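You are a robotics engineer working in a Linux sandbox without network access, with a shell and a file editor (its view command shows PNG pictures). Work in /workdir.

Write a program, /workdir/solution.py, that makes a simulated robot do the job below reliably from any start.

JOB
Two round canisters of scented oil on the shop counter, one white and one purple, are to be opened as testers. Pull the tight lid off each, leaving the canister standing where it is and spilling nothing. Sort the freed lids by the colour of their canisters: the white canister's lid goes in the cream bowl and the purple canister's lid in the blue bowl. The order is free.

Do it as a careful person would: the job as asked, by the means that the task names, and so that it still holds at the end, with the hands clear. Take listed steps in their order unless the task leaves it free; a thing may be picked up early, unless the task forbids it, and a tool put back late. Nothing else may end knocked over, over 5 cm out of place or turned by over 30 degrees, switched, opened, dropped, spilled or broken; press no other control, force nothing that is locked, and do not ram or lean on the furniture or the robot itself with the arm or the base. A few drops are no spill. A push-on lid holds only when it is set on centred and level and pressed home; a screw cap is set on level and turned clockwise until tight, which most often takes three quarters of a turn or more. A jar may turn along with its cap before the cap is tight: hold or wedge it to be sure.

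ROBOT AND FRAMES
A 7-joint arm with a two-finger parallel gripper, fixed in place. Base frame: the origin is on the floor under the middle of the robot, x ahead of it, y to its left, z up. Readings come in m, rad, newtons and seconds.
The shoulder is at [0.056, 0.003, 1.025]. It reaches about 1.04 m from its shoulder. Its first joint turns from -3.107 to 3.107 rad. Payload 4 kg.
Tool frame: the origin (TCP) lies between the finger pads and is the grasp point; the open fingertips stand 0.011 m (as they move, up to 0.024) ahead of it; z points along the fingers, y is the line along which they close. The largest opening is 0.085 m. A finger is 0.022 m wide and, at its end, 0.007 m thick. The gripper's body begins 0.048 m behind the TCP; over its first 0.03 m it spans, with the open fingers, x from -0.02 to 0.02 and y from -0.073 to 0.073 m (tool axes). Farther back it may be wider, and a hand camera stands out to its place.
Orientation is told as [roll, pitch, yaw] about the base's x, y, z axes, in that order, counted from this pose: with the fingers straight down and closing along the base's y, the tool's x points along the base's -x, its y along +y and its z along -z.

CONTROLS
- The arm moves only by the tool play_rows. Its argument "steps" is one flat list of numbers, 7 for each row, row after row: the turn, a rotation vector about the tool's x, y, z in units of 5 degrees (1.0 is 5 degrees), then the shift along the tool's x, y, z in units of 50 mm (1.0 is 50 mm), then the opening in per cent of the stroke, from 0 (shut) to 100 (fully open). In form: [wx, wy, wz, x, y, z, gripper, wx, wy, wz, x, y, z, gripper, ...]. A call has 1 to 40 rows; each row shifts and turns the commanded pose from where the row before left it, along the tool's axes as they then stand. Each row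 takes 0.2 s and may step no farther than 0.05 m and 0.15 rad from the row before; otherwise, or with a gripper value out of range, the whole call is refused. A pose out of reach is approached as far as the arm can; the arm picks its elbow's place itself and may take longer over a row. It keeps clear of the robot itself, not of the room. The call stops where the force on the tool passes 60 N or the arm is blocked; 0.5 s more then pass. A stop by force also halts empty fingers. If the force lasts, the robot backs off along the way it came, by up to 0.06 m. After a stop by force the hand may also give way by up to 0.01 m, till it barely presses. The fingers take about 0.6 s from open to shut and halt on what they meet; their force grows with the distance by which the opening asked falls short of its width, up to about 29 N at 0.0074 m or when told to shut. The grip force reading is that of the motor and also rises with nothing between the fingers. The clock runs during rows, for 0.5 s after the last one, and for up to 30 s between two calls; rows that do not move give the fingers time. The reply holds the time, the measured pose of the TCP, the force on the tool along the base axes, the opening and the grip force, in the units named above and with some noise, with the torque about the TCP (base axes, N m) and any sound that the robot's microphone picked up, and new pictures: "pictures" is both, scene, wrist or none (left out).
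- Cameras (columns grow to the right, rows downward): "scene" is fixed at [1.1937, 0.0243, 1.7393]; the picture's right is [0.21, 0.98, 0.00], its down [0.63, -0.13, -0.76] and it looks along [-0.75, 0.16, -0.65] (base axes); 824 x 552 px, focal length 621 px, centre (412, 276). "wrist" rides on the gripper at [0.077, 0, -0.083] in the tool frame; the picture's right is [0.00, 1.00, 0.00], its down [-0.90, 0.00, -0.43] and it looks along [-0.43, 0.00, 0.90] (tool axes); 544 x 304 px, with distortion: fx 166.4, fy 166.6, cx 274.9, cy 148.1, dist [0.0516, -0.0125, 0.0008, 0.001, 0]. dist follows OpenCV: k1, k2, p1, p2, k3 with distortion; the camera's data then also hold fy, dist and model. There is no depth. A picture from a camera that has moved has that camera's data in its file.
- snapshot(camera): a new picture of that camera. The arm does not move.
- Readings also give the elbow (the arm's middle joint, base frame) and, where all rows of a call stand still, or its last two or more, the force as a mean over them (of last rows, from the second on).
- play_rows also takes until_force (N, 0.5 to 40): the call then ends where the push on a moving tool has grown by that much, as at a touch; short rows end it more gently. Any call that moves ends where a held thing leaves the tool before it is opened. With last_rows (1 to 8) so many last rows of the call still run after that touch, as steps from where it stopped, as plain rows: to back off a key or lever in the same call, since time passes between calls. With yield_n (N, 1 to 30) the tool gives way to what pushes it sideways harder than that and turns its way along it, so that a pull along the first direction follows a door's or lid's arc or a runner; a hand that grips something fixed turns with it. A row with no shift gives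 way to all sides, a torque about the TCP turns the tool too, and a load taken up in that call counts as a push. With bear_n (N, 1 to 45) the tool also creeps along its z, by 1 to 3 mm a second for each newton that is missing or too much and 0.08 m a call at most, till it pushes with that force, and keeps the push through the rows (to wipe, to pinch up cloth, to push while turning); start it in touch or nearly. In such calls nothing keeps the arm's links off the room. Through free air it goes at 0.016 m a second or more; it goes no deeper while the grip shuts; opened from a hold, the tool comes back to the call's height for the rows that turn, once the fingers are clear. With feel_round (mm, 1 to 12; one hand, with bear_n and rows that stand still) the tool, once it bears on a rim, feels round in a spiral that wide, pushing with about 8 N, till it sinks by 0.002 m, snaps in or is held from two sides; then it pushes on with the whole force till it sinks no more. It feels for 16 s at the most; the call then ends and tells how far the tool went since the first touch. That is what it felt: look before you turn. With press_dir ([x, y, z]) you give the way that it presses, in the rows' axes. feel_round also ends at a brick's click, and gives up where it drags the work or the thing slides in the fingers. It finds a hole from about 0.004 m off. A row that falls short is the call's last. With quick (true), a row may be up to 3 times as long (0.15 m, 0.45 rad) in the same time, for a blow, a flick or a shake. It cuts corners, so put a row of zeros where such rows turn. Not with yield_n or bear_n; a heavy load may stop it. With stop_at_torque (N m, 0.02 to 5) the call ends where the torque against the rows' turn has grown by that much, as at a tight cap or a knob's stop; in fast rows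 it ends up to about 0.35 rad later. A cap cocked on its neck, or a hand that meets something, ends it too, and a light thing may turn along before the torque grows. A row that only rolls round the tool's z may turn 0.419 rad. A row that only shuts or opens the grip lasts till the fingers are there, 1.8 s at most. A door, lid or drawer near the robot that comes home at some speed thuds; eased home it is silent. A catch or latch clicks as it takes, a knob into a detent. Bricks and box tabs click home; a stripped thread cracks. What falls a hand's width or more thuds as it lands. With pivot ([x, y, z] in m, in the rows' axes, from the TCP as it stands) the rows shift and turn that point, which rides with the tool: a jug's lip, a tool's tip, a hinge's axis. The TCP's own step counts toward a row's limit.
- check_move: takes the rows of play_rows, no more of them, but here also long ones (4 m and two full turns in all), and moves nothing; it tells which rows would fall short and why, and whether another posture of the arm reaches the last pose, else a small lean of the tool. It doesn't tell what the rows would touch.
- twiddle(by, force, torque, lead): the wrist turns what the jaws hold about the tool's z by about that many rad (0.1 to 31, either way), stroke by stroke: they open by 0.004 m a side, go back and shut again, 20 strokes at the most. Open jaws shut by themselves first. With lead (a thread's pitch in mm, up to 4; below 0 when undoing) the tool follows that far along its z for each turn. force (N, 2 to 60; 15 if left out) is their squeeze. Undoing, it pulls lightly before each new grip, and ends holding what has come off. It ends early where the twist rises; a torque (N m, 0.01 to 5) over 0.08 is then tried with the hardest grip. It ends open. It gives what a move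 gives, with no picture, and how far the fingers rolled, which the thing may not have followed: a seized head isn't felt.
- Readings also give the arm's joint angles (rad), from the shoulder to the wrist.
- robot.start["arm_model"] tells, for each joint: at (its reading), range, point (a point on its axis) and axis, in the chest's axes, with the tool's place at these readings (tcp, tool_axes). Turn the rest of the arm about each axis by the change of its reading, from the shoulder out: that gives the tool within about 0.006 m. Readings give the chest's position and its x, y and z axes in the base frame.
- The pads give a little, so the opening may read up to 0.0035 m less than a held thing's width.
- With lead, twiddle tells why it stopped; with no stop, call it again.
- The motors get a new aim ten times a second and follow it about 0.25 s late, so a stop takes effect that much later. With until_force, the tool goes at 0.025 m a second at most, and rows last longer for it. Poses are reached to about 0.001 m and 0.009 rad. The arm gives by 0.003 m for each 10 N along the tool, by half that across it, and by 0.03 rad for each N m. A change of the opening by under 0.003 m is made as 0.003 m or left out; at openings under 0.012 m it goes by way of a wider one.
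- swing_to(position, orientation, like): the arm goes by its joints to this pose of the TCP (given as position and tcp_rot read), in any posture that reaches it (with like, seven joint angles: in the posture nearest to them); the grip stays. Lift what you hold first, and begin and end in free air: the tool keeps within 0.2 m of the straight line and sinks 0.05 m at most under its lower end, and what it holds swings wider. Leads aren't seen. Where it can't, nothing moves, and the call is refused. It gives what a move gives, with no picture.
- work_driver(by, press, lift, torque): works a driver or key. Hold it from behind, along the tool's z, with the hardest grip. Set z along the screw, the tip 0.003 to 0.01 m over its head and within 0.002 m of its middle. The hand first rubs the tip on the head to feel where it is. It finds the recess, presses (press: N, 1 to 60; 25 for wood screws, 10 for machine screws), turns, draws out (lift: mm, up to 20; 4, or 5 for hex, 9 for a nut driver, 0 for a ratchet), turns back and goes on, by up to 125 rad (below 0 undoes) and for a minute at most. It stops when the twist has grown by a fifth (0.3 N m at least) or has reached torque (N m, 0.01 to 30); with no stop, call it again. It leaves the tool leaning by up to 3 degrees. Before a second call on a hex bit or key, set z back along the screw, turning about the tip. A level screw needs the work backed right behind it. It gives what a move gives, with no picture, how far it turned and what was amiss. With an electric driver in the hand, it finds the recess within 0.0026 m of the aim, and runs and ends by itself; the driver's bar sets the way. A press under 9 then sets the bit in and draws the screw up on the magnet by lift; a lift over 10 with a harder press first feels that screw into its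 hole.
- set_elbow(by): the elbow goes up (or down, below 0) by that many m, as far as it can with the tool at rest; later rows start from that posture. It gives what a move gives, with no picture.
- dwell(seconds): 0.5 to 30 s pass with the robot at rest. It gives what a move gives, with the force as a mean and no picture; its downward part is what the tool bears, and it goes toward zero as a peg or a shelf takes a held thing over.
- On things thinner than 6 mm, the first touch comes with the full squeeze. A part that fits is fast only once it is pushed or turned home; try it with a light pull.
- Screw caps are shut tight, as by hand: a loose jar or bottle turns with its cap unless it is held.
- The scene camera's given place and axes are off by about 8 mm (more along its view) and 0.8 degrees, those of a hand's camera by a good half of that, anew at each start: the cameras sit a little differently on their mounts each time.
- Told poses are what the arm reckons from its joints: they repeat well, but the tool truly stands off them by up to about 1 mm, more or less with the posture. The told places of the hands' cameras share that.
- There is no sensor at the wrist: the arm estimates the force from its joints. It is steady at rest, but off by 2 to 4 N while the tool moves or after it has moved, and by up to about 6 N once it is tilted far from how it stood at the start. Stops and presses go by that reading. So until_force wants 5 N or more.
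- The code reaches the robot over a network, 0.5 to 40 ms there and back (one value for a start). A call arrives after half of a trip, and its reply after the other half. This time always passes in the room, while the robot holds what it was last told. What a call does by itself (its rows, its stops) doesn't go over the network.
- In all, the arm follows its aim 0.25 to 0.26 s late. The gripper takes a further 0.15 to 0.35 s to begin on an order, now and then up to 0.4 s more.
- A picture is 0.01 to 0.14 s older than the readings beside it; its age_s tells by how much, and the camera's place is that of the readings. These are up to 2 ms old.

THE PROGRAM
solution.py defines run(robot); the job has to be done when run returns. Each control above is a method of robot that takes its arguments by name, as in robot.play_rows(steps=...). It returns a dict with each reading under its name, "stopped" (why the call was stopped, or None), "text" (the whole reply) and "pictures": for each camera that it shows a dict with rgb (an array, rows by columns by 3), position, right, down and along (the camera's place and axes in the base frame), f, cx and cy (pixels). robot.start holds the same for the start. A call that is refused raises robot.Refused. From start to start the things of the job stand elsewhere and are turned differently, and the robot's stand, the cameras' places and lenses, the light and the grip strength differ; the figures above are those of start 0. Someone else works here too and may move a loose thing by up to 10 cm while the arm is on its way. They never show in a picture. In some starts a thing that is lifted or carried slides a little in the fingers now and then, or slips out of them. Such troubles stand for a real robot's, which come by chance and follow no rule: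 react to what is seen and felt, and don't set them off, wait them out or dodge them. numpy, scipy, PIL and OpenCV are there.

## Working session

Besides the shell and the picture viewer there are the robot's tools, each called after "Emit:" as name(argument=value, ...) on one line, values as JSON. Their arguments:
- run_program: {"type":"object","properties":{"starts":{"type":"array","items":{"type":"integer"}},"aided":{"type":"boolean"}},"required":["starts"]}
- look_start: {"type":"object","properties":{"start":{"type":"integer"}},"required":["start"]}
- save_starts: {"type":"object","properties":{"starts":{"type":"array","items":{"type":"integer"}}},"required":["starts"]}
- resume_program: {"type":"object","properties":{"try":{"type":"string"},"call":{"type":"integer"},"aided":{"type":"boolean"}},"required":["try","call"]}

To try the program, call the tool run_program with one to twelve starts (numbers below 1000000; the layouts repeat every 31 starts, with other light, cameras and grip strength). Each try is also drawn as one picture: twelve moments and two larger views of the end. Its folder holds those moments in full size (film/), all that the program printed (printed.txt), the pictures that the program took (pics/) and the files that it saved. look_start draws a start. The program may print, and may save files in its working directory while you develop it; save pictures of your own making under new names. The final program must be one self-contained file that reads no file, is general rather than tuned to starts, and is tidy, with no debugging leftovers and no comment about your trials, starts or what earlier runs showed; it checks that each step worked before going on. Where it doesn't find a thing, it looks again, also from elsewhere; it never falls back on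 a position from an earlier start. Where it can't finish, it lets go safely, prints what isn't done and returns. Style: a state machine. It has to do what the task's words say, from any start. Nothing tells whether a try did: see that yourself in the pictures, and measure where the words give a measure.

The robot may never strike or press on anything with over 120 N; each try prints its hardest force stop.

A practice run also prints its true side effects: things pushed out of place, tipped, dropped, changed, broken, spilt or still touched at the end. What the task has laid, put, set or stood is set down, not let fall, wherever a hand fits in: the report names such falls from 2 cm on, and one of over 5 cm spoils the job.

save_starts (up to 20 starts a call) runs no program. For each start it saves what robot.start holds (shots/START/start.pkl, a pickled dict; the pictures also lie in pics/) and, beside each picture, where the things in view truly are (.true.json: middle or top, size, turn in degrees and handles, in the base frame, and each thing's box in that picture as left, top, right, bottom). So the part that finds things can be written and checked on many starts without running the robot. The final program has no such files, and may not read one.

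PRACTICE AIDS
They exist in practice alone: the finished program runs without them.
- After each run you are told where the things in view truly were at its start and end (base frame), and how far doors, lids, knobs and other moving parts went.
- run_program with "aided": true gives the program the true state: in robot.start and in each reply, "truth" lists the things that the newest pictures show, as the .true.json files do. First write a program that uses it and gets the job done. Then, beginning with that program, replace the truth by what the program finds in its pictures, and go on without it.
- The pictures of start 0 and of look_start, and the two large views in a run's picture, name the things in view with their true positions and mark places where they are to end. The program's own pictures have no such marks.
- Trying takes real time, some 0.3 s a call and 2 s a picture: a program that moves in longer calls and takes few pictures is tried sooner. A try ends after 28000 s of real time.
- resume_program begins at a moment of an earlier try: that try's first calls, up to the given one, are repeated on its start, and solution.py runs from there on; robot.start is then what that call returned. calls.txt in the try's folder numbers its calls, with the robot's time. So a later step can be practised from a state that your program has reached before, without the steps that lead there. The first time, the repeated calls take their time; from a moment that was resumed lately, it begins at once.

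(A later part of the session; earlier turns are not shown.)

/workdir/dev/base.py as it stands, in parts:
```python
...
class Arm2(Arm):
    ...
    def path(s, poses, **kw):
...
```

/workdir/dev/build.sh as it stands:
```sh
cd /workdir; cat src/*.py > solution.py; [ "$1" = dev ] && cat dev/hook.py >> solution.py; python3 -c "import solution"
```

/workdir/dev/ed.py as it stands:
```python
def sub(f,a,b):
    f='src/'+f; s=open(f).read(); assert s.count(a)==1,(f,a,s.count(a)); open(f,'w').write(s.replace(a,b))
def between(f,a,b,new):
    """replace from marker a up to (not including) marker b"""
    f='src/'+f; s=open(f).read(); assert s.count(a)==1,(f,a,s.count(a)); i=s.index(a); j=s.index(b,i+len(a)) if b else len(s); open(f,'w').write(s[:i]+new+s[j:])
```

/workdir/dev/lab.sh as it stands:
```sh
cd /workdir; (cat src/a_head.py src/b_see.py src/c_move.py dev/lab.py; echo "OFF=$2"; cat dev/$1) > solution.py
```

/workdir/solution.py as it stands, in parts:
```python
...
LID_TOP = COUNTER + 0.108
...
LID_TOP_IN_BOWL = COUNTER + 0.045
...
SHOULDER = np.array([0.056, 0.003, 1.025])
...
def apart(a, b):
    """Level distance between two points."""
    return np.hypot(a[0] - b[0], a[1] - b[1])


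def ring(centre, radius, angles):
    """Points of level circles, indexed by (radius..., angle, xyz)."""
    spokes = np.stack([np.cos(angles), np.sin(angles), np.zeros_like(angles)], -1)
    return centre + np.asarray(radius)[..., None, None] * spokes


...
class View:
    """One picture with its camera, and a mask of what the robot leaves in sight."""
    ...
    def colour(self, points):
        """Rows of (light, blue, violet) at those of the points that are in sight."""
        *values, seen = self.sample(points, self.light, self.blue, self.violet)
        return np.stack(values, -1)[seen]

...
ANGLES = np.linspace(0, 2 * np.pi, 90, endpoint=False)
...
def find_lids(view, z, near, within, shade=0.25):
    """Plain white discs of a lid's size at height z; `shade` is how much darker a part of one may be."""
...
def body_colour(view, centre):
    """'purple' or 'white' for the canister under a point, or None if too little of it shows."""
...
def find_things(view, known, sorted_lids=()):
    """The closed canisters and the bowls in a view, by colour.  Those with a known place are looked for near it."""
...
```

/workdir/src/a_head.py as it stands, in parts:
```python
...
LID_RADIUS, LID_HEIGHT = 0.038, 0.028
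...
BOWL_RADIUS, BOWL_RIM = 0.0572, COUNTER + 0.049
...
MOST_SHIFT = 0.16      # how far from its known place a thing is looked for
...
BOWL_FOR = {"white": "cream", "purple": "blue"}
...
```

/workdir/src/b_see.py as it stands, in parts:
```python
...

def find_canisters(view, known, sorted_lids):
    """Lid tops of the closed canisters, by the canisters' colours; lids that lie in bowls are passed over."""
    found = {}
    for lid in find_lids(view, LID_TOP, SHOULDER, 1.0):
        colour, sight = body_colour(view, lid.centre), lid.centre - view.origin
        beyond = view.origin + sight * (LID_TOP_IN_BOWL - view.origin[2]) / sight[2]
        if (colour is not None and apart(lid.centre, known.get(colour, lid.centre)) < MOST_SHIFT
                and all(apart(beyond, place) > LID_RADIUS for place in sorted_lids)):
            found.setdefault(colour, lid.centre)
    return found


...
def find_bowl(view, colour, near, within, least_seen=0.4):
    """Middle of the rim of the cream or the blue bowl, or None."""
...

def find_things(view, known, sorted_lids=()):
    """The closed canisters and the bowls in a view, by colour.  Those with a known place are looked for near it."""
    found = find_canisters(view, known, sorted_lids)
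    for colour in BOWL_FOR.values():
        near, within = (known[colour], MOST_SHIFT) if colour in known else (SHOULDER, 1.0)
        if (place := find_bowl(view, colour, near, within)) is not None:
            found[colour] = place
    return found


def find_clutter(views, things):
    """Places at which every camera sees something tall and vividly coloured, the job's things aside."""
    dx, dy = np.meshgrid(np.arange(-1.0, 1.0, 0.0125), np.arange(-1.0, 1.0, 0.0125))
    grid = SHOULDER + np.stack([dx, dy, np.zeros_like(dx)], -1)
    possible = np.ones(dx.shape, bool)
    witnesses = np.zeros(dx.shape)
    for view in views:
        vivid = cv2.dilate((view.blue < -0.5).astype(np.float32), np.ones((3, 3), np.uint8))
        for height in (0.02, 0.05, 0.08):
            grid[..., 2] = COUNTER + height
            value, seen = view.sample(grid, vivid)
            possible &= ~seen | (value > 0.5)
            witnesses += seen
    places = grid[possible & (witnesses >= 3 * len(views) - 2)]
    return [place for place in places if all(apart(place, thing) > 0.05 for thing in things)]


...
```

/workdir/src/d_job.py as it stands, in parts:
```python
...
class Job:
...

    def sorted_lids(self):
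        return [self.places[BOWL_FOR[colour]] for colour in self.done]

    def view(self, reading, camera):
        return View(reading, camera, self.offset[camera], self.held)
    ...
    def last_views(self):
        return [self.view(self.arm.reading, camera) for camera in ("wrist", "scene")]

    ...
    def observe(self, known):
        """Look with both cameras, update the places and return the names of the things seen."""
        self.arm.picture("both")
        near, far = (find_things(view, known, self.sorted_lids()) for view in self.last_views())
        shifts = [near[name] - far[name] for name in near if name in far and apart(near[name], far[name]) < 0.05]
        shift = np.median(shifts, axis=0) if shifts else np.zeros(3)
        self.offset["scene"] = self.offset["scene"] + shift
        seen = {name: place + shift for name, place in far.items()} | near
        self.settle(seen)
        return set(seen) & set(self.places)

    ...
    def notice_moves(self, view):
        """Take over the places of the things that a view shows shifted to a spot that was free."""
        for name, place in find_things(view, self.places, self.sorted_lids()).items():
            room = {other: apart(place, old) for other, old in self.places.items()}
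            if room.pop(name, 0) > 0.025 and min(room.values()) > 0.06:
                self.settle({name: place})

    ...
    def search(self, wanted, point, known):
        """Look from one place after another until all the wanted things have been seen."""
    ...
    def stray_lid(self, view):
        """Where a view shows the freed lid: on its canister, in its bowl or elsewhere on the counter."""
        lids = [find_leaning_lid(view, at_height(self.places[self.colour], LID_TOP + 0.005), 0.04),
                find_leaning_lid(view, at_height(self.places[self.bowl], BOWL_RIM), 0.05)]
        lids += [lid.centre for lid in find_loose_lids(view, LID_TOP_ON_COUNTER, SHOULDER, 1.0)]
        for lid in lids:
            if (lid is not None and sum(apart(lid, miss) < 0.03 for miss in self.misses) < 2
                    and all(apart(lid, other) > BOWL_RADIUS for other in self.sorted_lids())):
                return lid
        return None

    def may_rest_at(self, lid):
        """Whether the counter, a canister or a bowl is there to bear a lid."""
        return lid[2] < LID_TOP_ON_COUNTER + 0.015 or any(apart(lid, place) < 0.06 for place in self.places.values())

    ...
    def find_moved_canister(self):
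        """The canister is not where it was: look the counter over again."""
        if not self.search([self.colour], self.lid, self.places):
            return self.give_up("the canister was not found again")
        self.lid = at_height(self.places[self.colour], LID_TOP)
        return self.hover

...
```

```bash
cd /workdir && cat > dev/lay.py <<'E'
"""true places by layout: white, purple, cream, blue"""
import json,glob,numpy as np
LAY={}
for f in glob.glob('shots/*/pics/000_scene.true.json'):
    s=int(f.split('/')[1]); T=json.load(open(f))['things']
    can=[np.array(t['centre']) for t in T if t['name']=='lidded canister']; b=[np.array(t['centre']) for t in T if t['name']=='mixing bowl']
    if len(can)==2 and len(b)==2: LAY[s%31]=dict(zip(('white','purple','cream','blue'),can+b))
LAY[20]=dict(white=np.array([.852,.101,0]),purple=np.array([.621,.215,0]),cream=np.array([.743,-.052,0]),blue=np.array([.562,.07,0]))
if 27 not in LAY:
    import pickle
    T=pickle.load(open(glob.glob('runs/024_start58')[0]+'/log.pkl','rb'))[0]['truth']
    LAY[27]=dict(zip(('white','purple','cream','blue'),[np.array(t['centre']) for n in ('lidded canister','mixing bowl') for t in T if t['name']==n]))
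E
cat > dev/t_surv.py <<'E'
"""false finds of each camera in the start and survey pictures of all logged runs"""
import sys,pickle,glob,collections; sys.path[:0]=['.','dev']
from solution import *
from lay import LAY
from multiprocessing import Pool
def one(d):
    try: L=pickle.load(open(d+'/log.pkl','rb'))
    except Exception: return []
    if 'state' not in L[0]: return []
    T=LAY[int(d.split('start')[1])%31]; out=[]
    for l in L:
        if l['state'] not in ('start','survey'): continue
        for cam in l.get('pictures') or {}:
            if l['state']=='start' and cam=='wrist': continue
            F=find_things(View(l,cam),{})
            for k in T:
                r='miss' if k not in F else 'ok' if apart(F[k],T[k])<.06 else 'WRONG'
                out.append((cam+'@'+l['state'],k,r))
                if r=='WRONG': print(d[5:],l['n'],cam,k,F[k][:2].round(3),{j:round(apart(F[k],T[j]),2) for j in T},flush=True)
    return out
with Pool(2) as p: R=p.map(one,[d for d in sorted(glob.glob('runs/*')) if int(d[5:8])>=int(sys.argv[1])])
C=collections.Counter(x for r in R for x in r)
for a in sorted({k[:2] for k in C}): print(a,{r:C[a+(r,)] for r in ('ok','miss','WRONG')})
E
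time python3 dev/t_surv.py 17
```

```text
031_start1038 4 wrist white [0.552 0.327] {'white': np.float64(0.19), 'purple': np.float64(0.31), 'cream': np.float64(0.07), 'blue': np.float64(0.21)}
('scene@start', 'blue') {'ok': 82, 'miss': 2, 'WRONG': 0}
('scene@start', 'cream') {'ok': 84, 'miss': 0, 'WRONG': 0}
('scene@start', 'purple') {'ok': 83, 'miss': 1, 'WRONG': 0}
('scene@start', 'white') {'ok': 84, 'miss': 0, 'WRONG': 0}
('scene@survey', 'blue') {'ok': 84, 'miss': 0, 'WRONG': 0}
('scene@survey', 'cream') {'ok': 84, 'miss': 0, 'WRONG': 0}
('scene@survey', 'purple') {'ok': 83, 'miss': 1, 'WRONG': 0}
('scene@survey', 'white') {'ok': 84, 'miss': 0, 'WRONG': 0}
('wrist@survey', 'blue') {'ok': 84, 'miss': 0, 'WRONG': 0}
('wrist@survey', 'cream') {'ok': 84, 'miss': 0, 'WRONG': 0}
('wrist@survey', 'purple') {'ok': 84, 'miss': 0, 'WRONG': 0}
('wrist@survey', 'white') {'ok': 73, 'miss': 10, 'WRONG': 1}
real	1m57.217s
user	3m12.253s
sys	0m26.313s
```

```bash
cd /workdir && cat > dev/t_cand.py <<'E'
"""all lid candidates (true and false) at lid height in logged overview pictures"""
import sys,pickle,glob,collections; sys.path[:0]=['.','dev']
from solution import *
from lay import LAY
from multiprocessing import Pool
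def one(d):
    try: L=pickle.load(open(d+'/log.pkl','rb'))
    except Exception: return []
    if 'state' not in L[0]: return []
    T=LAY[int(d.split('start')[1])%31]; out=[]
    for l in L:
        if l['state'] not in ('survey','find_moved_canister','park','hover'): continue
        for cam in l.get('pictures') or {}:
            v=View(l,cam,l['off'][cam],l.get('held'))
            for c in find_lids(v,LID_TOP,SHOULDER,1.0):
                true=[k for k in ('white','purple') if apart(c.centre,T[k])<.05]
                s=c.centre-v.origin; b=v.origin+s*(LID_TOP_IN_BOWL-v.origin[2])/s[2]
                face=v.colour(ring(c.centre,c.radius*np.linspace(.1,.8,6),ANGLES)); lo,hi=np.percentile(face[:,0],[10,90])
                out.append(dict(d=d[5:],n=l['n'],st=l['state'],cam=cam,true=true[0] if true else None,col=body_colour(v,c.centre),sup=c.support,seen=c.seen,r=c.radius,
                   cream=apart(b,T['cream']),blue=apart(b,T['blue']),spread=hi-lo,dark=v.brightest-hi))
    return out
with Pool(2) as p: R=[x for r in p.map(one,[d for d in sorted(glob.glob('runs/*')) if int(d[5:8]) in (17,18,22,23,24,25,29,30,31)]) for x in r]
pickle.dump(R,open('dev/cand.pkl','wb'))
E
python3 dev/t_cand.py; python3 - <<'E'
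import pickle,collections,numpy as np
R=pickle.load(open('/workdir/dev/cand.pkl','rb'))
print(collections.Counter((r['cam'],r['st'],r['true'],r['col']) for r in R if r['true']))
for cam in('wrist','scene'):
  t=[r for r in R if r['true'] and r['cam']==cam and r['st']=='survey']
  for k in('sup','spread','dark','cream','blue'): print(cam,k,np.percentile([r[k] for r in t],[0,2,10,50,90,100]).round(3))
G=[r for r in R if not r['true'] and not (min(r['cream'],r['blue'])<.04 and r['st']=='park')]
print(len(G))
for r in G[:40]: print({k:(round(float(v),3) if isinstance(v,(float,np.floating)) else v) for k,v in r.items() if k!='true'})
E
```

```text
Counter({('wrist', 'hover', 'purple', None): 112, ('wrist', 'hover', 'white', None): 94, ('wrist', 'hover', 'white', 'white'): 78, ('scene', 'survey', 'white', 'white'): 66, ('wrist', 'survey', 'purple', 'purple'): 66, ('scene', 'survey', 'purple', 'purple'): 65, ('wrist', 'survey', 'white', 'white'): 58, ('wrist', 'hover', 'purple', 'purple'): 37, ('wrist', 'survey', 'white', None): 8, ('scene', 'find_moved_canister', 'white', 'white'): 5, ('wrist', 'find_moved_canister', 'white', 'white'): 4, ('scene', 'park', 'white', 'white'): 3, ('wrist', 'park', 'white', 'white'): 2, ('scene', 'park', 'purple', 'purple'): 2, ('wrist', 'park', 'purple', 'purple'): 2, ('scene', 'survey', 'purple', None): 1, ('wrist', 'park', 'white', None): 1})
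wrist sup [0.867 0.933 0.956 0.978 1.    1.   ]
wrist spread [0.001 0.002 0.002 0.006 0.011 0.02 ]
wrist dark [-0.005 -0.004 -0.002 -0.     0.007  0.028]
wrist cream [0.117 0.159 0.189 0.289 0.418 0.458]
wrist blue [0.167 0.187 0.207 0.287 0.352 0.392]
scene sup [0.8   0.825 0.934 0.989 1.    1.   ]
scene spread [0.002 0.002 0.002 0.006 0.011 0.013]
scene dark [-0.009 -0.006 -0.002 -0.     0.005  0.034]
scene cream [0.095 0.122 0.172 0.295 0.432 0.527]
scene blue [0.1   0.139 0.177 0.264 0.322 0.363]
13
{'d': '018_start11', 'n': 56, 'st': 'hover', 'cam': 'wrist', 'col': None, 'sup': 1.0, 'seen': 0.567, 'r': 0.042, 'cream': 0.005, 'blue': 0.19, 'spread': 0.172, 'dark': 0.0}
{'d': '018_start11', 'n': 92, 'st': 'hover', 'cam': 'wrist', 'col': None, 'sup': 1.0, 'seen': 0.578, 'r': 0.042, 'cream': 0.005, 'blue': 0.19, 'spread': 0.238, 'dark': 0.004}
{'d': '023_start17', 'n': 4, 'st': 'survey', 'cam': 'wrist', 'col': 'white', 'sup': 0.722, 'seen': 1.0, 'r': 0.036, 'cream': 0.03, 'blue': 0.223, 'spread': 0.175, 'dark': 0.09}
{'d': '023_start23', 'n': 4, 'st': 'survey', 'cam': 'wrist', 'col': 'white', 'sup': 0.733, 'seen': 1.0, 'r': 0.038, 'cream': 0.024, 'blue': 0.231, 'spread': 0.202, 'dark': 0.107}
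{'d': '024_start29', 'n': 4, 'st': 'survey', 'cam': 'wrist', 'col': 'white', 'sup': 0.722, 'seen': 1.0, 'r': 0.036, 'cream': 0.025, 'blue': 0.221, 'spread': 0.185, 'dark': 0.093}
{'d': '030_start1024', 'n': 4, 'st': 'survey', 'cam': 'wrist', 'col': 'white', 'sup': 0.789, 'seen': 1.0, 'r': 0.036, 'cream': 0.03, 'blue': 0.189, 'spread': 0.201, 'dark': 0.127}
{'d': '030_start1025', 'n': 4, 'st': 'survey', 'cam': 'wrist', 'col': 'white', 'sup': 0.733, 'seen': 1.0, 'r': 0.037, 'cream': 0.023, 'blue': 0.19, 'spread': 0.094, 'dark': 0.002}
{'d': '030_start1029', 'n': 4, 'st': 'survey', 'cam': 'wrist', 'col': 'white', 'sup': 0.744, 'seen': 1.0, 'r': 0.037, 'cream': 0.028, 'blue': 0.238, 'spread': 0.095, 'dark': 0.023}
{'d': '030_start1032', 'n': 4, 'st': 'survey', 'cam': 'wrist', 'col': 'white', 'sup': 0.767, 'seen': 1.0, 'r': 0.037, 'cream': 0.033, 'blue': 0.266, 'spread': 0.223, 'dark': 0.138}
{'d': '031_start1038', 'n': 4, 'st': 'survey', 'cam': 'wrist', 'col': 'white', 'sup': 0.733, 'seen': 1.0, 'r': 0.037, 'cream': 0.019, 'blue': 0.24, 'spread': 0.11, 'dark': 0.034}
{'d': '031_start1038', 'n': 39, 'st': 'find_moved_canister', 'cam': 'wrist', 'col': 'white', 'sup': 0.733, 'seen': 1.0, 'r': 0.037, 'cream': 0.019, 'blue': 0.243, 'spread': 0.128, 'dark': 0.043}
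{'d': '031_start1040', 'n': 4, 'st': 'survey', 'cam': 'wrist', 'col': 'white', 'sup': 0.722, 'seen': 1.0, 'r': 0.036, 'cream': 0.028, 'blue': 0.224, 'spread': 0.17, 'dark': 0.035}
{'d': '031_start1046', 'n': 4, 'st': 'survey', 'cam': 'wrist', 'col': 'white', 'sup': 0.756, 'seen': 1.0, 'r': 0.038, 'cream': 0.026, 'blue': 0.229, 'spread': 0.072, 'dark': 0.001}
```

```bash
cd /workdir && python3 - <<'E'
import sys; sys.path.insert(0,'dev')
from ed import *
sub('b_see.py','''def find_canisters(view, known, sorted_lids):
    """Lid tops of the closed canisters, by the canisters' colours; lids that lie in bowls are passed over."""''',
'''def find_canisters(view, known, bowls):
    """Lid tops of the closed canisters, by the canisters' colours.  Bright discs inside bowls are passed over."""''')
sub('b_see.py','for place in sorted_lids)):','for bowl in bowls)):')
sub('b_see.py','all(apart(beyond, place) > LID_RADIUS','all(apart(beyond, bowl) > 0.8 * BOWL_RADIUS')
between('b_see.py','def find_things(','def find_clutter','''def find_things(view, known):
    """The closed canisters and the bowls in a view, by colour.  Those with a known place are looked for near it."""
    found, bowls = {}, []
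    for colour in BOWL_FOR.values():
        near, within = (known[colour], MOST_SHIFT) if colour in known else (SHOULDER, 1.0)
        if (place := find_bowl(view, colour, near, within)) is not None:
            found[colour] = place
        if colour in found or colour in known:
            bowls.append((known | found)[colour])
    return found | find_canisters(view, known, bowls)


''')
sub('d_job.py','''        near, far = (find_things(view, known, self.sorted_lids()) for view in self.last_views())
''','''        near, far = ({name: place for name, place in find_things(view, known).items()
                      if name != self.colour or not self.looked_in_vain(place)} for view in self.last_views())
''')
sub('d_job.py','find_things(view, self.places, self.sorted_lids()).items()','find_things(view, self.places).items()')
sub('d_job.py','''    def sorted_lids(self):
        return [self.places[BOWL_FOR[colour]] for colour in self.done]

''','')
sub('d_job.py','''            if (lid is not None and sum(apart(lid, miss) < 0.03 for miss in self.misses) < 2
                    and all(apart(lid, other) > BOWL_RADIUS for other in self.sorted_lids())):
''','''            if (lid is not None and not self.looked_in_vain(lid)
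                    and all(apart(lid, self.places[BOWL_FOR[colour]]) > BOWL_RADIUS for colour in self.done)):
''')
sub('d_job.py','''    def may_rest_at(self, lid):''','''    def looked_in_vain(self, place):
        """Whether the hand has been over a place twice without finding the lid there."""
        return sum(apart(place, miss) < 0.03 for miss in self.misses) >= 2

    def may_rest_at(self, lid):''')
sub('d_job.py','''        if not self.search([self.colour], self.lid, self.places):
''','''        others = {name: place for name, place in self.places.items() if name != self.colour}
        if not self.search([self.colour], self.lid, others):
''')
E
grep -n "sorted_lids" src/*.py; sh dev/build.sh dev; python3 dev/t_surv.py 17
```

```text
('scene@start', 'blue') {'ok': 82, 'miss': 2, 'WRONG': 0}
('scene@start', 'cream') {'ok': 84, 'miss': 0, 'WRONG': 0}
('scene@start', 'purple') {'ok': 83, 'miss': 1, 'WRONG': 0}
('scene@start', 'white') {'ok': 84, 'miss': 0, 'WRONG': 0}
('scene@survey', 'blue') {'ok': 84, 'miss': 0, 'WRONG': 0}
('scene@survey', 'cream') {'ok': 84, 'miss': 0, 'WRONG': 0}
('scene@survey', 'purple') {'ok': 83, 'miss': 1, 'WRONG': 0}
('scene@survey', 'white') {'ok': 84, 'miss': 0, 'WRONG': 0}
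('wrist@survey', 'blue') {'ok': 84, 'miss': 0, 'WRONG': 0}
('wrist@survey', 'cream') {'ok': 84, 'miss': 0, 'WRONG': 0}
('wrist@survey', 'purple') {'ok': 84, 'miss': 0, 'WRONG': 0}
('wrist@survey', 'white') {'ok': 73, 'miss': 11, 'WRONG': 0}
```

```bash
cd /workdir; cp -r src src_v2
```

```text
(no output)
```

Emit:
run_program(starts=[1038,1047,1048,1049,1050,1051,1052,1053,20011,35022,471033,999044])

```text
start 1038: the program ran to its end; ended at 105 s after 70 calls; force stops 0; side effects: none; picture: runs/032_start1038/film.png
truly, at the start (base frame, m): lidded canister middle [0.441, 0.175, 1.128], turned -2.0 degrees; canister lid middle [0.441, 0.175, 1.173], turned -2.0 degrees; mixing bowl middle [0.596, 0.378, 1.104], turned 170.0 degrees; lidded canister middle [0.486, 0.025, 1.128], turned 139.0 degrees; canister lid middle [0.486, 0.025, 1.173], turned 139.0 degrees; mixing bowl middle [0.621, 0.127, 1.104], turned -99.0 degrees; pen pot middle [0.43, -0.166, 1.129], turned -100.0 degrees; pen pot middle [0.53, -0.151, 1.135], turned -100.0 degrees; marker pen middle [0.53, -0.163, 1.151], turned -90.0 degrees; marker cap middle [0.529, -0.137, 1.206], turned -90.0 degrees; pen pot middle [0.44, -0.254, 1.129], turned -100.0 degrees; marker cap middle [0.529, -0.163, 1.206], turned -90.0 degrees; marker cap middle [0.439, -0.266, 1.206], turned -90.0 degrees; tip cup middle [0.45, -0.352, 1.129], turned -90.0 degrees
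truly, at the end (base frame, m): lidded canister middle [0.441, 0.178, 1.128], turned -2.0 degrees; canister lid middle [0.595, 0.378, 1.108], turned 9.0 degrees; mixing bowl middle [0.596, 0.378, 1.104], turned 170.0 degrees; lidded canister middle [0.487, 0.027, 1.128], turned 140.0 degrees; canister lid middle [0.62, 0.129, 1.108], turned 149.0 degrees; mixing bowl middle [0.621, 0.127, 1.104], turned -99.0 degrees; marker cap middle [0.429, -0.152, 1.206], turned -90.0 degrees; marker cap middle [0.529, -0.137, 1.206], turned -90.0 degrees; marker cap middle [0.429, -0.178, 1.206], turned -90.0 degrees; marker cap middle [0.529, -0.163, 1.206], turned -90.0 degrees; marker pen middle [0.43, -0.152, 1.151], turned -90.0 degrees; marker cap middle [0.475, -0.239, 1.27], turned -90.0 degrees; marker pen middle [0.43, -0.178, 1.151], turned -90.0 degrees; pen pot middle [0.43, -0.166, 1.129], turned -100.0 degrees; small glass middle [0.48, 0.402, 1.119], turned -90.0 degrees; pen pot middle [0.53, -0.151, 1.135], turned -100.0 degrees
Both canisters are open and each lid lies in its bowl.

start 1047: the program ran to its end; ended at 103 s after 67 calls; force stops 0; side effects: none; picture: runs/032_start1047/film.png
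truly, at the start (base frame, m): lidded canister middle [0.847, 0.066, 1.128], turned 121.0 degrees; canister lid middle [0.847, 0.066, 1.173], turned 121.0 degrees; mixing bowl middle [0.795, -0.117, 1.104], turned 154.0 degrees; lidded canister middle [0.75, 0.236, 1.128], turned 40.0 degrees; canister lid middle [0.75, 0.236, 1.173], turned 40.0 degrees; mixing bowl middle [0.655, -0.035, 1.104], turned 44.0 degrees; marker pen middle [0.576, 0.231, 1.151], turned 135.0 degrees; pen pot middle [0.584, 0.222, 1.135], turned 125.0 degrees; marker pen middle [0.594, 0.212, 1.151], turned 135.0 degrees; marker cap middle [0.576, 0.231, 1.206], turned 135.0 degrees; marker cap middle [0.595, 0.213, 1.206], turned 135.0 degrees; pen pot middle [0.576, 0.358, 1.129], turned 125.0 degrees; pen pot middle [0.644, 0.303, 1.129], turned 125.0 degrees; marker cap middle [0.636, 0.312, 1.206], turned 135.0 degrees; marker cap middle [0.655, 0.294, 1.206], turned 135.0 degrees
truly, at the end (base frame, m): lidded canister middle [0.847, 0.068, 1.128], turned 119.0 degrees; canister lid middle [0.794, -0.116, 1.107], turned 105.0 degrees; mixing bowl middle [0.795, -0.117, 1.104], turned 155.0 degrees; lidded canister middle [0.748, 0.237, 1.128], turned 42.0 degrees; canister lid middle [0.655, -0.035, 1.107], turned -33.0 degrees; mixing bowl middle [0.655, -0.035, 1.104], turned 44.0 degrees; marker cap middle [0.595, 0.213, 1.206], turned 135.0 degrees; marker cap middle [0.576, 0.231, 1.206], turned 135.0 degrees; marker pen middle [0.594, 0.212, 1.151], turned 135.0 degrees; marker cap middle [0.561, 0.322, 1.27], turned 135.0 degrees; marker pen middle [0.576, 0.231, 1.151], turned 135.0 degrees; pen pot middle [0.584, 0.222, 1.135], turned 125.0 degrees; marker cap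 middle [0.655, 0.294, 1.206], turned 135.0 degrees; marker cap middle [0.636, 0.312, 1.206], turned 135.0 degrees; marker pen middle [0.569, 0.331, 1.183], turned 135.0 degrees; marker cap middle [0.568, 0.367, 1.206], turned 135.0 degrees
Both canisters are open and each lid lies in its bowl.

start 1048: the program ran to its end; ended at 100 s after 67 calls; force stops 0; side effects: none; picture: runs/032_start1048/film.png
truly, at the start (base frame, m): lidded canister middle [0.735, 0.251, 1.128], turned 173.0 degrees; canister lid middle [0.735, 0.251, 1.173], turned 173.0 degrees; mixing bowl middle [0.658, 0.085, 1.104], turned 148.0 degrees; lidded canister middle [0.538, 0.303, 1.128], turned 28.0 degrees; canister lid middle [0.538, 0.303, 1.173], turned 28.0 degrees; mixing bowl middle [0.486, 0.158, 1.104], turned -123.0 degrees; pen pot middle [0.484, 0.383, 1.135], turned 125.0 degrees; marker cap middle [0.494, 0.374, 1.206], turned 135.0 degrees
truly, at the end (base frame, m): lidded canister middle [0.735, 0.253, 1.128], turned 173.0 degrees; canister lid middle [0.658, 0.085, 1.108], turned 160.0 degrees; mixing bowl middle [0.658, 0.085, 1.104], turned 148.0 degrees; lidded canister middle [0.539, 0.305, 1.128], turned 27.0 degrees; canister lid middle [0.486, 0.158, 1.108], turned 14.0 degrees; mixing bowl middle [0.486, 0.158, 1.104], turned -123.0 degrees; marker cap middle [0.494, 0.374, 1.206], turned 135.0 degrees; marker cap middle [0.476, 0.392, 1.206], turned 135.0 degrees; marker pen middle [0.494, 0.373, 1.151], turned 135.0 degrees; marker pen middle [0.475, 0.392, 1.151], turned 135.0 degrees; pen pot middle [0.484, 0.383, 1.135], turned 125.0 degrees; marker cap middle [0.46, 0.484, 1.27], turned 135.0 degrees; marker cap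 middle [0.554, 0.455, 1.206], turned 135.0 degrees; marker cap middle [0.536, 0.474, 1.206], turned 135.0 degrees; marker pen middle [0.468, 0.493, 1.183], turned 135.0 degrees; marker pen middle [0.554, 0.455, 1.151], turned 135.0 degrees
Both canisters are open and each lid lies in its bowl.

start 1049: the program ran to its end; ended at 105 s after 67 calls; force stops 0; side effects: none; picture: runs/032_start1049/film.png
truly, at the start (base frame, m): lidded canister middle [0.73, 0.17, 1.128], turned -124.0 degrees; canister lid middle [0.73, 0.17, 1.173], turned -124.0 degrees; mixing bowl middle [0.624, 0.022, 1.104], turned -134.0 degrees; lidded canister middle [0.564, 0.341, 1.128], turned -124.0 degrees; canister lid middle [0.564, 0.341, 1.173], turned -124.0 degrees; mixing bowl middle [0.454, 0.109, 1.104], turned -103.0 degrees; marker cap middle [0.438, 0.317, 1.206], turned 135.0 degrees; pen pot middle [0.427, 0.327, 1.135], turned 125.0 degrees; marker cap middle [0.419, 0.336, 1.206], turned 135.0 degrees
truly, at the end (base frame, m): lidded canister middle [0.731, 0.17, 1.128], turned -124.0 degrees; canister lid middle [0.625, 0.022, 1.107], turned -133.0 degrees; mixing bowl middle [0.624, 0.022, 1.104], turned -134.0 degrees; lidded canister middle [0.564, 0.343, 1.128], turned -124.0 degrees; canister lid middle [0.453, 0.108, 1.107], turned -152.0 degrees; mixing bowl middle [0.454, 0.109, 1.104], turned -103.0 degrees; marker cap middle [0.438, 0.317, 1.206], turned 135.0 degrees; marker cap middle [0.419, 0.336, 1.206], turned 135.0 degrees; marker pen middle [0.437, 0.317, 1.151], turned 135.0 degrees; marker pen middle [0.419, 0.335, 1.151], turned 135.0 degrees; marker cap middle [0.403, 0.427, 1.27], turned 135.0 degrees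; pen pot middle [0.427, 0.327, 1.135], turned 125.0 degrees; marker cap middle [0.498, 0.399, 1.206], turned 135.0 degrees; marker cap middle [0.479, 0.417, 1.206], turned 135.0 degrees; marker pen middle [0.497, 0.398, 1.151], turned 135.0 degrees; marker pen middle [0.412, 0.436, 1.183], turned 135.0 degrees
Both canisters are open and each lid lies in its bowl.

start 1050: the program ran to its end; ended at 109 s after 69 calls; force stops 0; side effects: none; picture: runs/032_start1050/film.png
truly, at the start (base frame, m): lidded canister middle [0.54, -0.397, 1.128], turned 105.0 degrees; canister lid middle [0.54, -0.397, 1.173], turned 105.0 degrees; mixing bowl middle [0.398, -0.478, 1.104], turned 0.0 degrees; lidded canister middle [0.615, -0.162, 1.128], turned 105.0 degrees; canister lid middle [0.615, -0.162, 1.173], turned 105.0 degrees; mixing bowl middle [0.334, -0.225, 1.104], turned 59.0 degrees; tip cup middle [0.506, 0.18, 1.129], turned 90.0 degrees; marker pen middle [0.426, -0.009, 1.151], turned 90.0 degrees; marker pen middle [0.493, 0.068, 1.183], turned 90.0 degrees; pen pot middle [0.426, -0.021, 1.135], turned 80.0 degrees; marker pen middle [0.516, 0.094, 1.151], turned 90.0 degrees; pen pot middle [0.516, 0.082, 1.129], turned 80.0 degrees; marker cap middle [0.427, -0.009, 1.206], turned 90.0 degrees; marker cap middle [0.517, 0.094, 1.206], turned 90.0 degrees; marker cap middle [0.427, -0.035, 1.206], turned 90.0 degrees; marker cap middle [0.481, 0.067, 1.27], turned 90.0 degrees
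truly, at the end (base frame, m): lidded canister middle [0.54, -0.398, 1.128], turned 105.0 degrees; canister lid middle [0.398, -0.48, 1.108], turned 92.0 degrees; mixing bowl middle [0.398, -0.478, 1.104], turned 0.0 degrees; lidded canister middle [0.617, -0.161, 1.128], turned 104.0 degrees; canister lid middle [0.334, -0.225, 1.107], turned 85.0 degrees; mixing bowl middle [0.334, -0.225, 1.104], turned 59.0 degrees; marker cap middle [0.427, -0.035, 1.206], turned 90.0 degrees; marker cap middle [0.427, -0.009, 1.206], turned 90.0 degrees; marker cap middle [0.527, -0.02, 1.206], turned 90.0 degrees; marker pen middle [0.426, -0.009, 1.151], turned 90.0 degrees; pen pot middle [0.426, -0.021, 1.135], turned 80.0 degrees; marker cap middle [0.481, 0.067, 1.27], turned 90.0 degrees; marker cap middle [0.527, 0.006, 1.206], turned 90.0 degrees; marker pen middle [0.526, -0.02, 1.151], turned 90.0 degrees; marker pen middle [0.526, 0.006, 1.151], turned 90.0 degrees; pen pot middle [0.526, -0.006, 1.129], turned 80.0 degrees
Both canisters are open and each lid lies in its bowl.

start 1051: the program ran to its end; ended at 104 s after 67 calls; force stops 0; side effects: none; picture: runs/032_start1051/film.png
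truly, at the start (base frame, m): lidded canister middle [0.681, -0.394, 1.128], turned -71.0 degrees; canister lid middle [0.681, -0.394, 1.173], turned -71.0 degrees; mixing bowl middle [0.489, -0.412, 1.104], turned 98.0 degrees; lidded canister middle [0.634, -0.122, 1.128], turned -141.0 degrees; canister lid middle [0.634, -0.122, 1.173], turned -141.0 degrees; mixing bowl middle [0.456, -0.204, 1.104], turned 129.0 degrees; marker pen middle [0.601, -0.009, 1.151], turned 90.0 degrees; pen pot middle [0.601, -0.021, 1.135], turned 80.0 degrees; marker cap middle [0.602, -0.009, 1.206], turned 90.0 degrees; marker cap middle [0.602, -0.035, 1.206], turned 90.0 degrees; marker pen middle [0.667, 0.068, 1.183], turned 90.0 degrees; marker cap middle [0.656, 0.067, 1.27], turned 90.0 degrees; pen pot middle [0.691, 0.082, 1.129], turned 80.0 degrees; marker pen middle [0.691, 0.094, 1.151], turned 90.0 degrees; marker pen middle [0.701, 0.006, 1.151], turned 90.0 degrees; pen pot middle [0.701, -0.006, 1.129], turned 80.0 degrees
truly, at the end (base frame, m): lidded canister middle [0.682, -0.392, 1.128], turned -70.0 degrees; canister lid middle [0.489, -0.412, 1.107], turned -82.0 degrees; mixing bowl middle [0.489, -0.412, 1.104], turned 98.0 degrees; lidded canister middle [0.633, -0.12, 1.128], turned -140.0 degrees; canister lid middle [0.455, -0.203, 1.107], turned 131.0 degrees; mixing bowl middle [0.456, -0.204, 1.104], turned 129.0 degrees; marker cap middle [0.602, -0.035, 1.206], turned 90.0 degrees; marker cap middle [0.602, -0.009, 1.206], turned 90.0 degrees; marker pen middle [0.601, -0.035, 1.151], turned 90.0 degrees; marker pen middle [0.601, -0.009, 1.151], turned 90.0 degrees; pen pot middle [0.601, -0.021, 1.135], turned 80.0 degrees; marker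 cap middle [0.656, 0.067, 1.27], turned 90.0 degrees; marker cap middle [0.702, -0.02, 1.206], turned 90.0 degrees; marker cap middle [0.702, 0.006, 1.206], turned 90.0 degrees; marker pen middle [0.667, 0.068, 1.183], turned 90.0 degrees; marker pen middle [0.701, -0.02, 1.151], turned 90.0 degrees
Both canisters are open and each lid lies in its bowl.

start 1052: the program ran to its end; ended at 110 s after 69 calls; force stops 0; side effects: none; picture: runs/032_start1052/film.png
truly, at the start (base frame, m): lidded canister middle [0.836, 0.033, 1.128], turned -131.0 degrees; canister lid middle [0.836, 0.033, 1.173], turned -131.0 degrees; mixing bowl middle [0.767, -0.06, 1.104], turned 135.0 degrees; lidded canister middle [0.706, 0.283, 1.128], turned -178.0 degrees; canister lid middle [0.706, 0.283, 1.173], turned -178.0 degrees; mixing bowl middle [0.579, 0.098, 1.104], turned 62.0 degrees; marker pen middle [0.523, 0.283, 1.151], turned 135.0 degrees; pen pot middle [0.513, 0.293, 1.135], turned 125.0 degrees; marker cap middle [0.524, 0.283, 1.206], turned 135.0 degrees; marker cap middle [0.505, 0.302, 1.206], turned 135.0 degrees; pen pot middle [0.573, 0.374, 1.129], turned 125.0 degrees
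truly, at the end (base frame, m): lidded canister middle [0.836, 0.033, 1.128], turned -130.0 degrees; canister lid middle [0.766, -0.06, 1.108], turned -139.0 degrees; mixing bowl middle [0.767, -0.06, 1.104], turned 135.0 degrees; lidded canister middle [0.708, 0.283, 1.128], turned -178.0 degrees; canister lid middle [0.579, 0.097, 1.107], turned 166.0 degrees; mixing bowl middle [0.579, 0.098, 1.104], turned 62.0 degrees; marker cap middle [0.524, 0.283, 1.206], turned 135.0 degrees; marker cap middle [0.505, 0.302, 1.206], turned 135.0 degrees; marker pen middle [0.523, 0.283, 1.151], turned 135.0 degrees; marker pen middle [0.505, 0.301, 1.151], turned 135.0 degrees; pen pot middle [0.513, 0.293, 1.135], turned 125.0 degrees; marker cap middle [0.49, 0.393, 1.27], turned 135.0 degrees; marker cap middle [0.584, 0.365, 1.206], turned 135.0 degrees; marker cap middle [0.566, 0.383, 1.206], turned 135.0 degrees; marker pen middle [0.583, 0.364, 1.151], turned 135.0 degrees; marker pen middle [0.498, 0.402, 1.183], turned 135.0 degrees
Both canisters are open and each lid lies in its bowl.

start 1053: the program ran to its end; ended at 106 s after 69 calls; force stops 0; side effects: none; picture: runs/032_start1053/film.png
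truly, at the start (base frame, m): lidded canister middle [0.414, 0.539, 1.128], turned -176.0 degrees; canister lid middle [0.414, 0.539, 1.173], turned -176.0 degrees; mixing bowl middle [0.535, 0.358, 1.104], turned 85.0 degrees; lidded canister middle [0.275, 0.577, 1.128], turned 23.0 degrees; canister lid middle [0.275, 0.577, 1.173], turned 23.0 degrees; mixing bowl middle [0.32, 0.325, 1.104], turned -55.0 degrees
truly, at the end (base frame, m): lidded canister middle [0.414, 0.541, 1.128], turned -178.0 degrees; canister lid middle [0.536, 0.357, 1.107], turned 162.0 degrees; mixing bowl middle [0.535, 0.358, 1.104], turned 85.0 degrees; lidded canister middle [0.275, 0.578, 1.128], turned 24.0 degrees; canister lid middle [0.32, 0.324, 1.108], turned 4.0 degrees; mixing bowl middle [0.32, 0.325, 1.104], turned -55.0 degrees; marker cap middle [0.085, 0.426, 1.206], turned -180.0 degrees; marker cap middle [0.059, 0.426, 1.206], turned -180.0 degrees; marker pen middle [0.059, 0.425, 1.151], turned -180.0 degrees; pen pot middle [0.071, 0.425, 1.135], turned 170.0 degrees; marker cap middle [0.07, 0.526, 1.206], turned -180.0 degrees; marker cap middle [-0.017, 0.48, 1.27], turned 180.0 degrees; marker cap middle [0.044, 0.526, 1.206], turned -180.0 degrees; marker pen middle [0.07, 0.525, 1.151], turned -180.0 degrees; marker pen middle [0.044, 0.525, 1.151], turned -180.0 degrees; marker pen middle [-0.018, 0.491, 1.183], turned 180.0 degrees
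Both canisters are open and each lid lies in its bowl.

start 20011: the program ran to its end; ended at 116 s after 69 calls; force stops 0; side effects: none; picture: runs/032_start20011/film.png
truly, at the start (base frame, m): lidded canister middle [0.222, -0.761, 1.128], turned 113.0 degrees; canister lid middle [0.222, -0.761, 1.173], turned 113.0 degrees; mixing bowl middle [0.069, -0.71, 1.104], turned 125.0 degrees; lidded canister middle [0.326, -0.68, 1.128], turned 60.0 degrees; canister lid middle [0.326, -0.68, 1.173], turned 60.0 degrees; mixing bowl middle [0.114, -0.507, 1.104], turned -67.0 degrees; tip cup middle [0.623, -0.439, 1.129], turned 45.0 degrees; marker pen middle [0.534, -0.509, 1.183], turned 45.0 degrees; marker pen middle [0.569, -0.507, 1.151], turned 45.0 degrees; pen pot middle [0.561, -0.515, 1.129], turned 35.0 degrees; marker cap middle [0.57, -0.508, 1.206], turned 45.0 degrees; marker cap middle [0.433, -0.517, 1.206], turned 45.0 degrees; marker cap middle [0.525, -0.501, 1.27], turned 45.0 degrees; pen pot middle [0.424, -0.525, 1.135], turned 35.0 degrees; marker cap middle [0.415, -0.535, 1.206], turned 45.0 degrees
truly, at the end (base frame, m): lidded canister middle [0.222, -0.762, 1.128], turned 114.0 degrees; canister lid middle [0.07, -0.712, 1.107], turned 119.0 degrees; mixing bowl middle [0.069, -0.71, 1.104], turned 125.0 degrees; lidded canister middle [0.328, -0.68, 1.128], turned 58.0 degrees; canister lid middle [0.115, -0.503, 1.107], turned 45.0 degrees; mixing bowl middle [0.114, -0.507, 1.104], turned -67.0 degrees; marker cap middle [0.415, -0.535, 1.206], turned 45.0 degrees; marker cap middle [0.433, -0.517, 1.206], turned 45.0 degrees; marker pen middle [0.414, -0.535, 1.151], turned 45.0 degrees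; marker pen middle [0.433, -0.516, 1.151], turned 45.0 degrees; pen pot middle [0.424, -0.525, 1.135], turned 35.0 degrees; marker cap middle [0.525, -0.501, 1.27], turned 45.0 degrees; marker cap middle [0.496, -0.595, 1.206], turned 45.0 degrees; marker cap middle [0.515, -0.577, 1.206], turned 45.0 degrees
Both canisters are open and each lid lies in its bowl.

start 35022: the program ran to its end; ended at 112 s after 69 calls; force stops 0; side effects: none; picture: runs/032_start35022/film.png
truly, at the start (base frame, m): lidded canister middle [0.815, 0.069, 1.128], turned 100.0 degrees; canister lid middle [0.815, 0.069, 1.173], turned 100.0 degrees; mixing bowl middle [0.807, -0.172, 1.104], turned -65.0 degrees; lidded canister middle [0.699, 0.156, 1.128], turned -134.0 degrees; canister lid middle [0.699, 0.156, 1.173], turned -134.0 degrees; mixing bowl middle [0.583, -0.052, 1.104], turned 116.0 degrees; pen pot middle [0.589, 0.217, 1.135], turned 125.0 degrees; marker cap middle [0.581, 0.226, 1.206], turned 135.0 degrees; marker cap middle [0.599, 0.208, 1.206], turned 135.0 degrees; marker pen middle [0.573, 0.327, 1.183], turned 135.0 degrees; marker cap middle [0.565, 0.318, 1.27], turned 135.0 degrees; pen pot middle [0.649, 0.298, 1.129], turned 125.0 degrees; marker pen middle [0.659, 0.289, 1.151], turned 135.0 degrees; pen pot middle [0.58, 0.354, 1.129], turned 125.0 degrees; marker pen middle [0.571, 0.362, 1.151], turned 135.0 degrees; marker cap middle [0.66, 0.289, 1.206], turned 135.0 degrees
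truly, at the end (base frame, m): lidded canister middle [0.815, 0.071, 1.128], turned 102.0 degrees; canister lid middle [0.807, -0.172, 1.107], turned 85.0 degrees; mixing bowl middle [0.807, -0.172, 1.104], turned -65.0 degrees; lidded canister middle [0.7, 0.155, 1.128], turned -135.0 degrees; canister lid middle [0.582, -0.052, 1.108], turned -155.0 degrees; mixing bowl middle [0.583, -0.052, 1.104], turned 116.0 degrees; marker cap middle [0.599, 0.208, 1.206], turned 135.0 degrees; marker cap middle [0.581, 0.226, 1.206], turned 135.0 degrees; marker pen middle [0.599, 0.207, 1.151], turned 135.0 degrees; marker cap middle [0.565, 0.318, 1.27], turned 135.0 degrees; marker pen middle [0.581, 0.226, 1.151], turned 135.0 degrees; pen pot middle [0.589, 0.217, 1.135], turned 125.0 degrees; marker cap middle [0.66, 0.289, 1.206], turned 135.0 degrees; marker cap middle [0.641, 0.307, 1.206], turned 135.0 degrees; marker pen middle [0.573, 0.327, 1.183], turned 135.0 degrees; marker cap middle [0.572, 0.363, 1.206], turned 135.0 degrees
Both canisters are open and each lid lies in its bowl.

start 471033: the program ran to its end; ended at 103 s after 67 calls; force stops 0; side effects: none; picture: runs/032_start471033/film.png
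truly, at the start (base frame, m): lidded canister middle [0.578, -0.454, 1.128], turned 74.0 degrees; canister lid middle [0.578, -0.454, 1.173], turned 74.0 degrees; mixing bowl middle [0.433, -0.584, 1.104], turned -47.0 degrees; lidded canister middle [0.555, -0.208, 1.128], turned 61.0 degrees; canister lid middle [0.555, -0.208, 1.173], turned 61.0 degrees; mixing bowl middle [0.415, -0.415, 1.104], turned 158.0 degrees; pen pot middle [0.52, -0.05, 1.135], turned 80.0 degrees; marker pen middle [0.52, -0.038, 1.151], turned 90.0 degrees; marker cap middle [0.521, -0.038, 1.206], turned 90.0 degrees; marker cap middle [0.521, -0.064, 1.206], turned 90.0 degrees; marker pen middle [0.587, 0.038, 1.183], turned 90.0 degrees; pen pot middle [0.62, -0.036, 1.129], turned 80.0 degrees; marker pen middle [0.62, -0.05, 1.151], turned 90.0 degrees; marker pen middle [0.62, -0.024, 1.151], turned 90.0 degrees; pen pot middle [0.61, 0.052, 1.129], turned 80.0 degrees; marker cap middle [0.575, 0.037, 1.27], turned 90.0 degrees
truly, at the end (base frame, m): lidded canister middle [0.581, -0.453, 1.128], turned 72.0 degrees; canister lid middle [0.433, -0.582, 1.107], turned 62.0 degrees; mixing bowl middle [0.433, -0.584, 1.104], turned -47.0 degrees; lidded canister middle [0.557, -0.206, 1.128], turned 60.0 degrees; canister lid middle [0.415, -0.414, 1.107], turned 31.0 degrees; mixing bowl middle [0.415, -0.415, 1.104], turned 158.0 degrees; marker cap middle [0.521, -0.064, 1.206], turned 90.0 degrees; marker cap middle [0.521, -0.038, 1.206], turned 90.0 degrees; marker pen middle [0.52, -0.038, 1.151], turned 90.0 degrees; pen pot middle [0.52, -0.05, 1.135], turned 80.0 degrees; marker cap middle [0.575, 0.037, 1.27], turned 90.0 degrees; marker cap middle [0.621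, -0.05, 1.206], turned 90.0 degrees; marker cap middle [0.621, -0.024, 1.206], turned 90.0 degrees; marker pen middle [0.62, -0.05, 1.151], turned 90.0 degrees; marker pen middle [0.587, 0.038, 1.183], turned 90.0 degrees; marker pen middle [0.62, -0.024, 1.151], turned 90.0 degrees
Both canisters are open and each lid lies in its bowl.

start 999044: the program ran to its end; ended at 112 s after 71 calls; force stops 0; side effects: none; picture: runs/032_start999044/film.png
truly, at the start (base frame, m): lidded canister middle [0.376, 0.658, 1.128], turned -169.0 degrees; canister lid middle [0.376, 0.658, 1.173], turned -169.0 degrees; mixing bowl middle [0.5, 0.404, 1.104], turned 180.0 degrees; lidded canister middle [0.193, 0.611, 1.128], turned 5.0 degrees; canister lid middle [0.193, 0.611, 1.173], turned 5.0 degrees; mixing bowl middle [0.359, 0.369, 1.104], turned 87.0 degrees
truly, at the end (base frame, m): lidded canister middle [0.374, 0.66, 1.128], turned -168.0 degrees; canister lid middle [0.498, 0.403, 1.108], turned 171.0 degrees; mixing bowl middle [0.5, 0.404, 1.104], turned -180.0 degrees; lidded canister middle [0.193, 0.612, 1.128], turned 5.0 degrees; canister lid middle [0.357, 0.369, 1.108], turned -30.0 degrees; mixing bowl middle [0.359, 0.369, 1.104], turned 87.0 degrees; marker cap middle [0.085, 0.475, 1.206], turned -180.0 degrees; marker cap middle [0.059, 0.475, 1.206], turned -180.0 degrees; marker pen middle [0.059, 0.474, 1.151], turned -180.0 degrees; pen pot middle [0.071, 0.474, 1.135], turned 170.0 degrees; marker cap middle [-0.017, 0.529, 1.27], turned 180.0 degrees; marker cap middle [0.07, 0.575, 1.206], turned -180.0 degrees; marker cap middle [0.044, 0.575, 1.206], turned -180.0 degrees; marker pen middle [0.07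, 0.574, 1.151], turned -180.0 degrees; marker pen middle [-0.018, 0.54, 1.183], turned 180.0 degrees; marker pen middle [0.044, 0.574, 1.151], turned -180.0 degrees
Both canisters are open and each lid lies in its bowl.
```

```bash
cd /workdir; python3 dev/rep.py 32 32 | grep '==' | cut -c1-170; sh dev/build.sh; awk 'length>120{print FILENAME": "FNR": "length}' solution.py; python3 -m pyflakes solution.py 2>&1 | head; python3 - <<'E'
import re,ast,collections
s=open('/workdir/solution.py').read()
print('4 newlines:',[s[:m.start()].count('\n')+1 for m in re.finditer(r'\n{4,}',s)], 'lines',s.count('\n'))
names=[n.name for n in ast.walk(ast.parse(s)) if isinstance(n,(ast.FunctionDef,ast.ClassDef))]+re.findall(r'\b[A-Z][A-Z_]{2,}\b',s)
print('used once:',[n for n in set(names) if len(re.findall(r'\b'+n+r'\b',s))<2])
print([l for l in s.split('\n') if re.search(r'trial|start \d|debug|open\(|pickle|truth',l,re.I)])
E
grep -n "held=None\|, held)" solution.py
```

```text
== 032_start1038 ~ G(2)@20 P@29 hover:36 G(2)@45 P@54.
== 032_start1047 ~ G(2)@20 P@29 G(2)@43 P@52.
== 032_start1048 ~ G(2)@20 P@29 G(2)@43 P@52.
== 032_start1049 ~ G(2)@20 P@29 G(2)@43 P@52.
== 032_start1050 ~ G(2)@20 P@29 G(4)@43 P@54.
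== 032_start1051 ~ G(2)@20 P@29 G(2)@43 P@52.
== 032_start1052 ~ G(4)@20 P@31 G(2)@45 P@54.
== 032_start1053 unfold:1 survey:3 choose:5 hover:5[SHORT(row 6, 7, 8, 9, 10 (row 6: joint 1 at its end (1 is at the shoulder); sh)] calibrate:9 G(2)@22 P@31 G(2)@45 P@54
== 032_start20011 ~ G(2)@20 P@29 G(4)@43 P@54.
== 032_start35022 ~ G(4)@20 P@31 G(2)@45 P@54.
== 032_start471033 ~ G(2)@20 P@29 G(2)@43 P@52.
== 032_start999044 unfold:1 survey:3 choose:5 hover:5[SHORT(row 6, 7, 8, 9, 10 (row 6: joint 1 at its end (1 is at the shoulder); sh)] calibrate:9 G(4)@22 P@33 G(2)@47 P@
python3.13: No module named pyflakes
4 newlines: [593] lines 1074
used once: ['INTER_LINEAR', 'BORDER_REPLICATE']
['TRIAL_LIFT = 0.009', '            arm.rise(TRIAL_LIFT, step=0.005)', '            if arm.holding and canister_rose(before, self.look("scene"), self.lid, TRIAL_LIFT):']
115:    def __init__(self, reading, camera, offset=np.zeros(3), held=None):
463:def clearance(position, axes, obstacles, held=None):
475:def choose_pose(position, obstacles, tilt, held=None):
483:        room = clearance(pose.position, pose.axes, obstacles, held)
```

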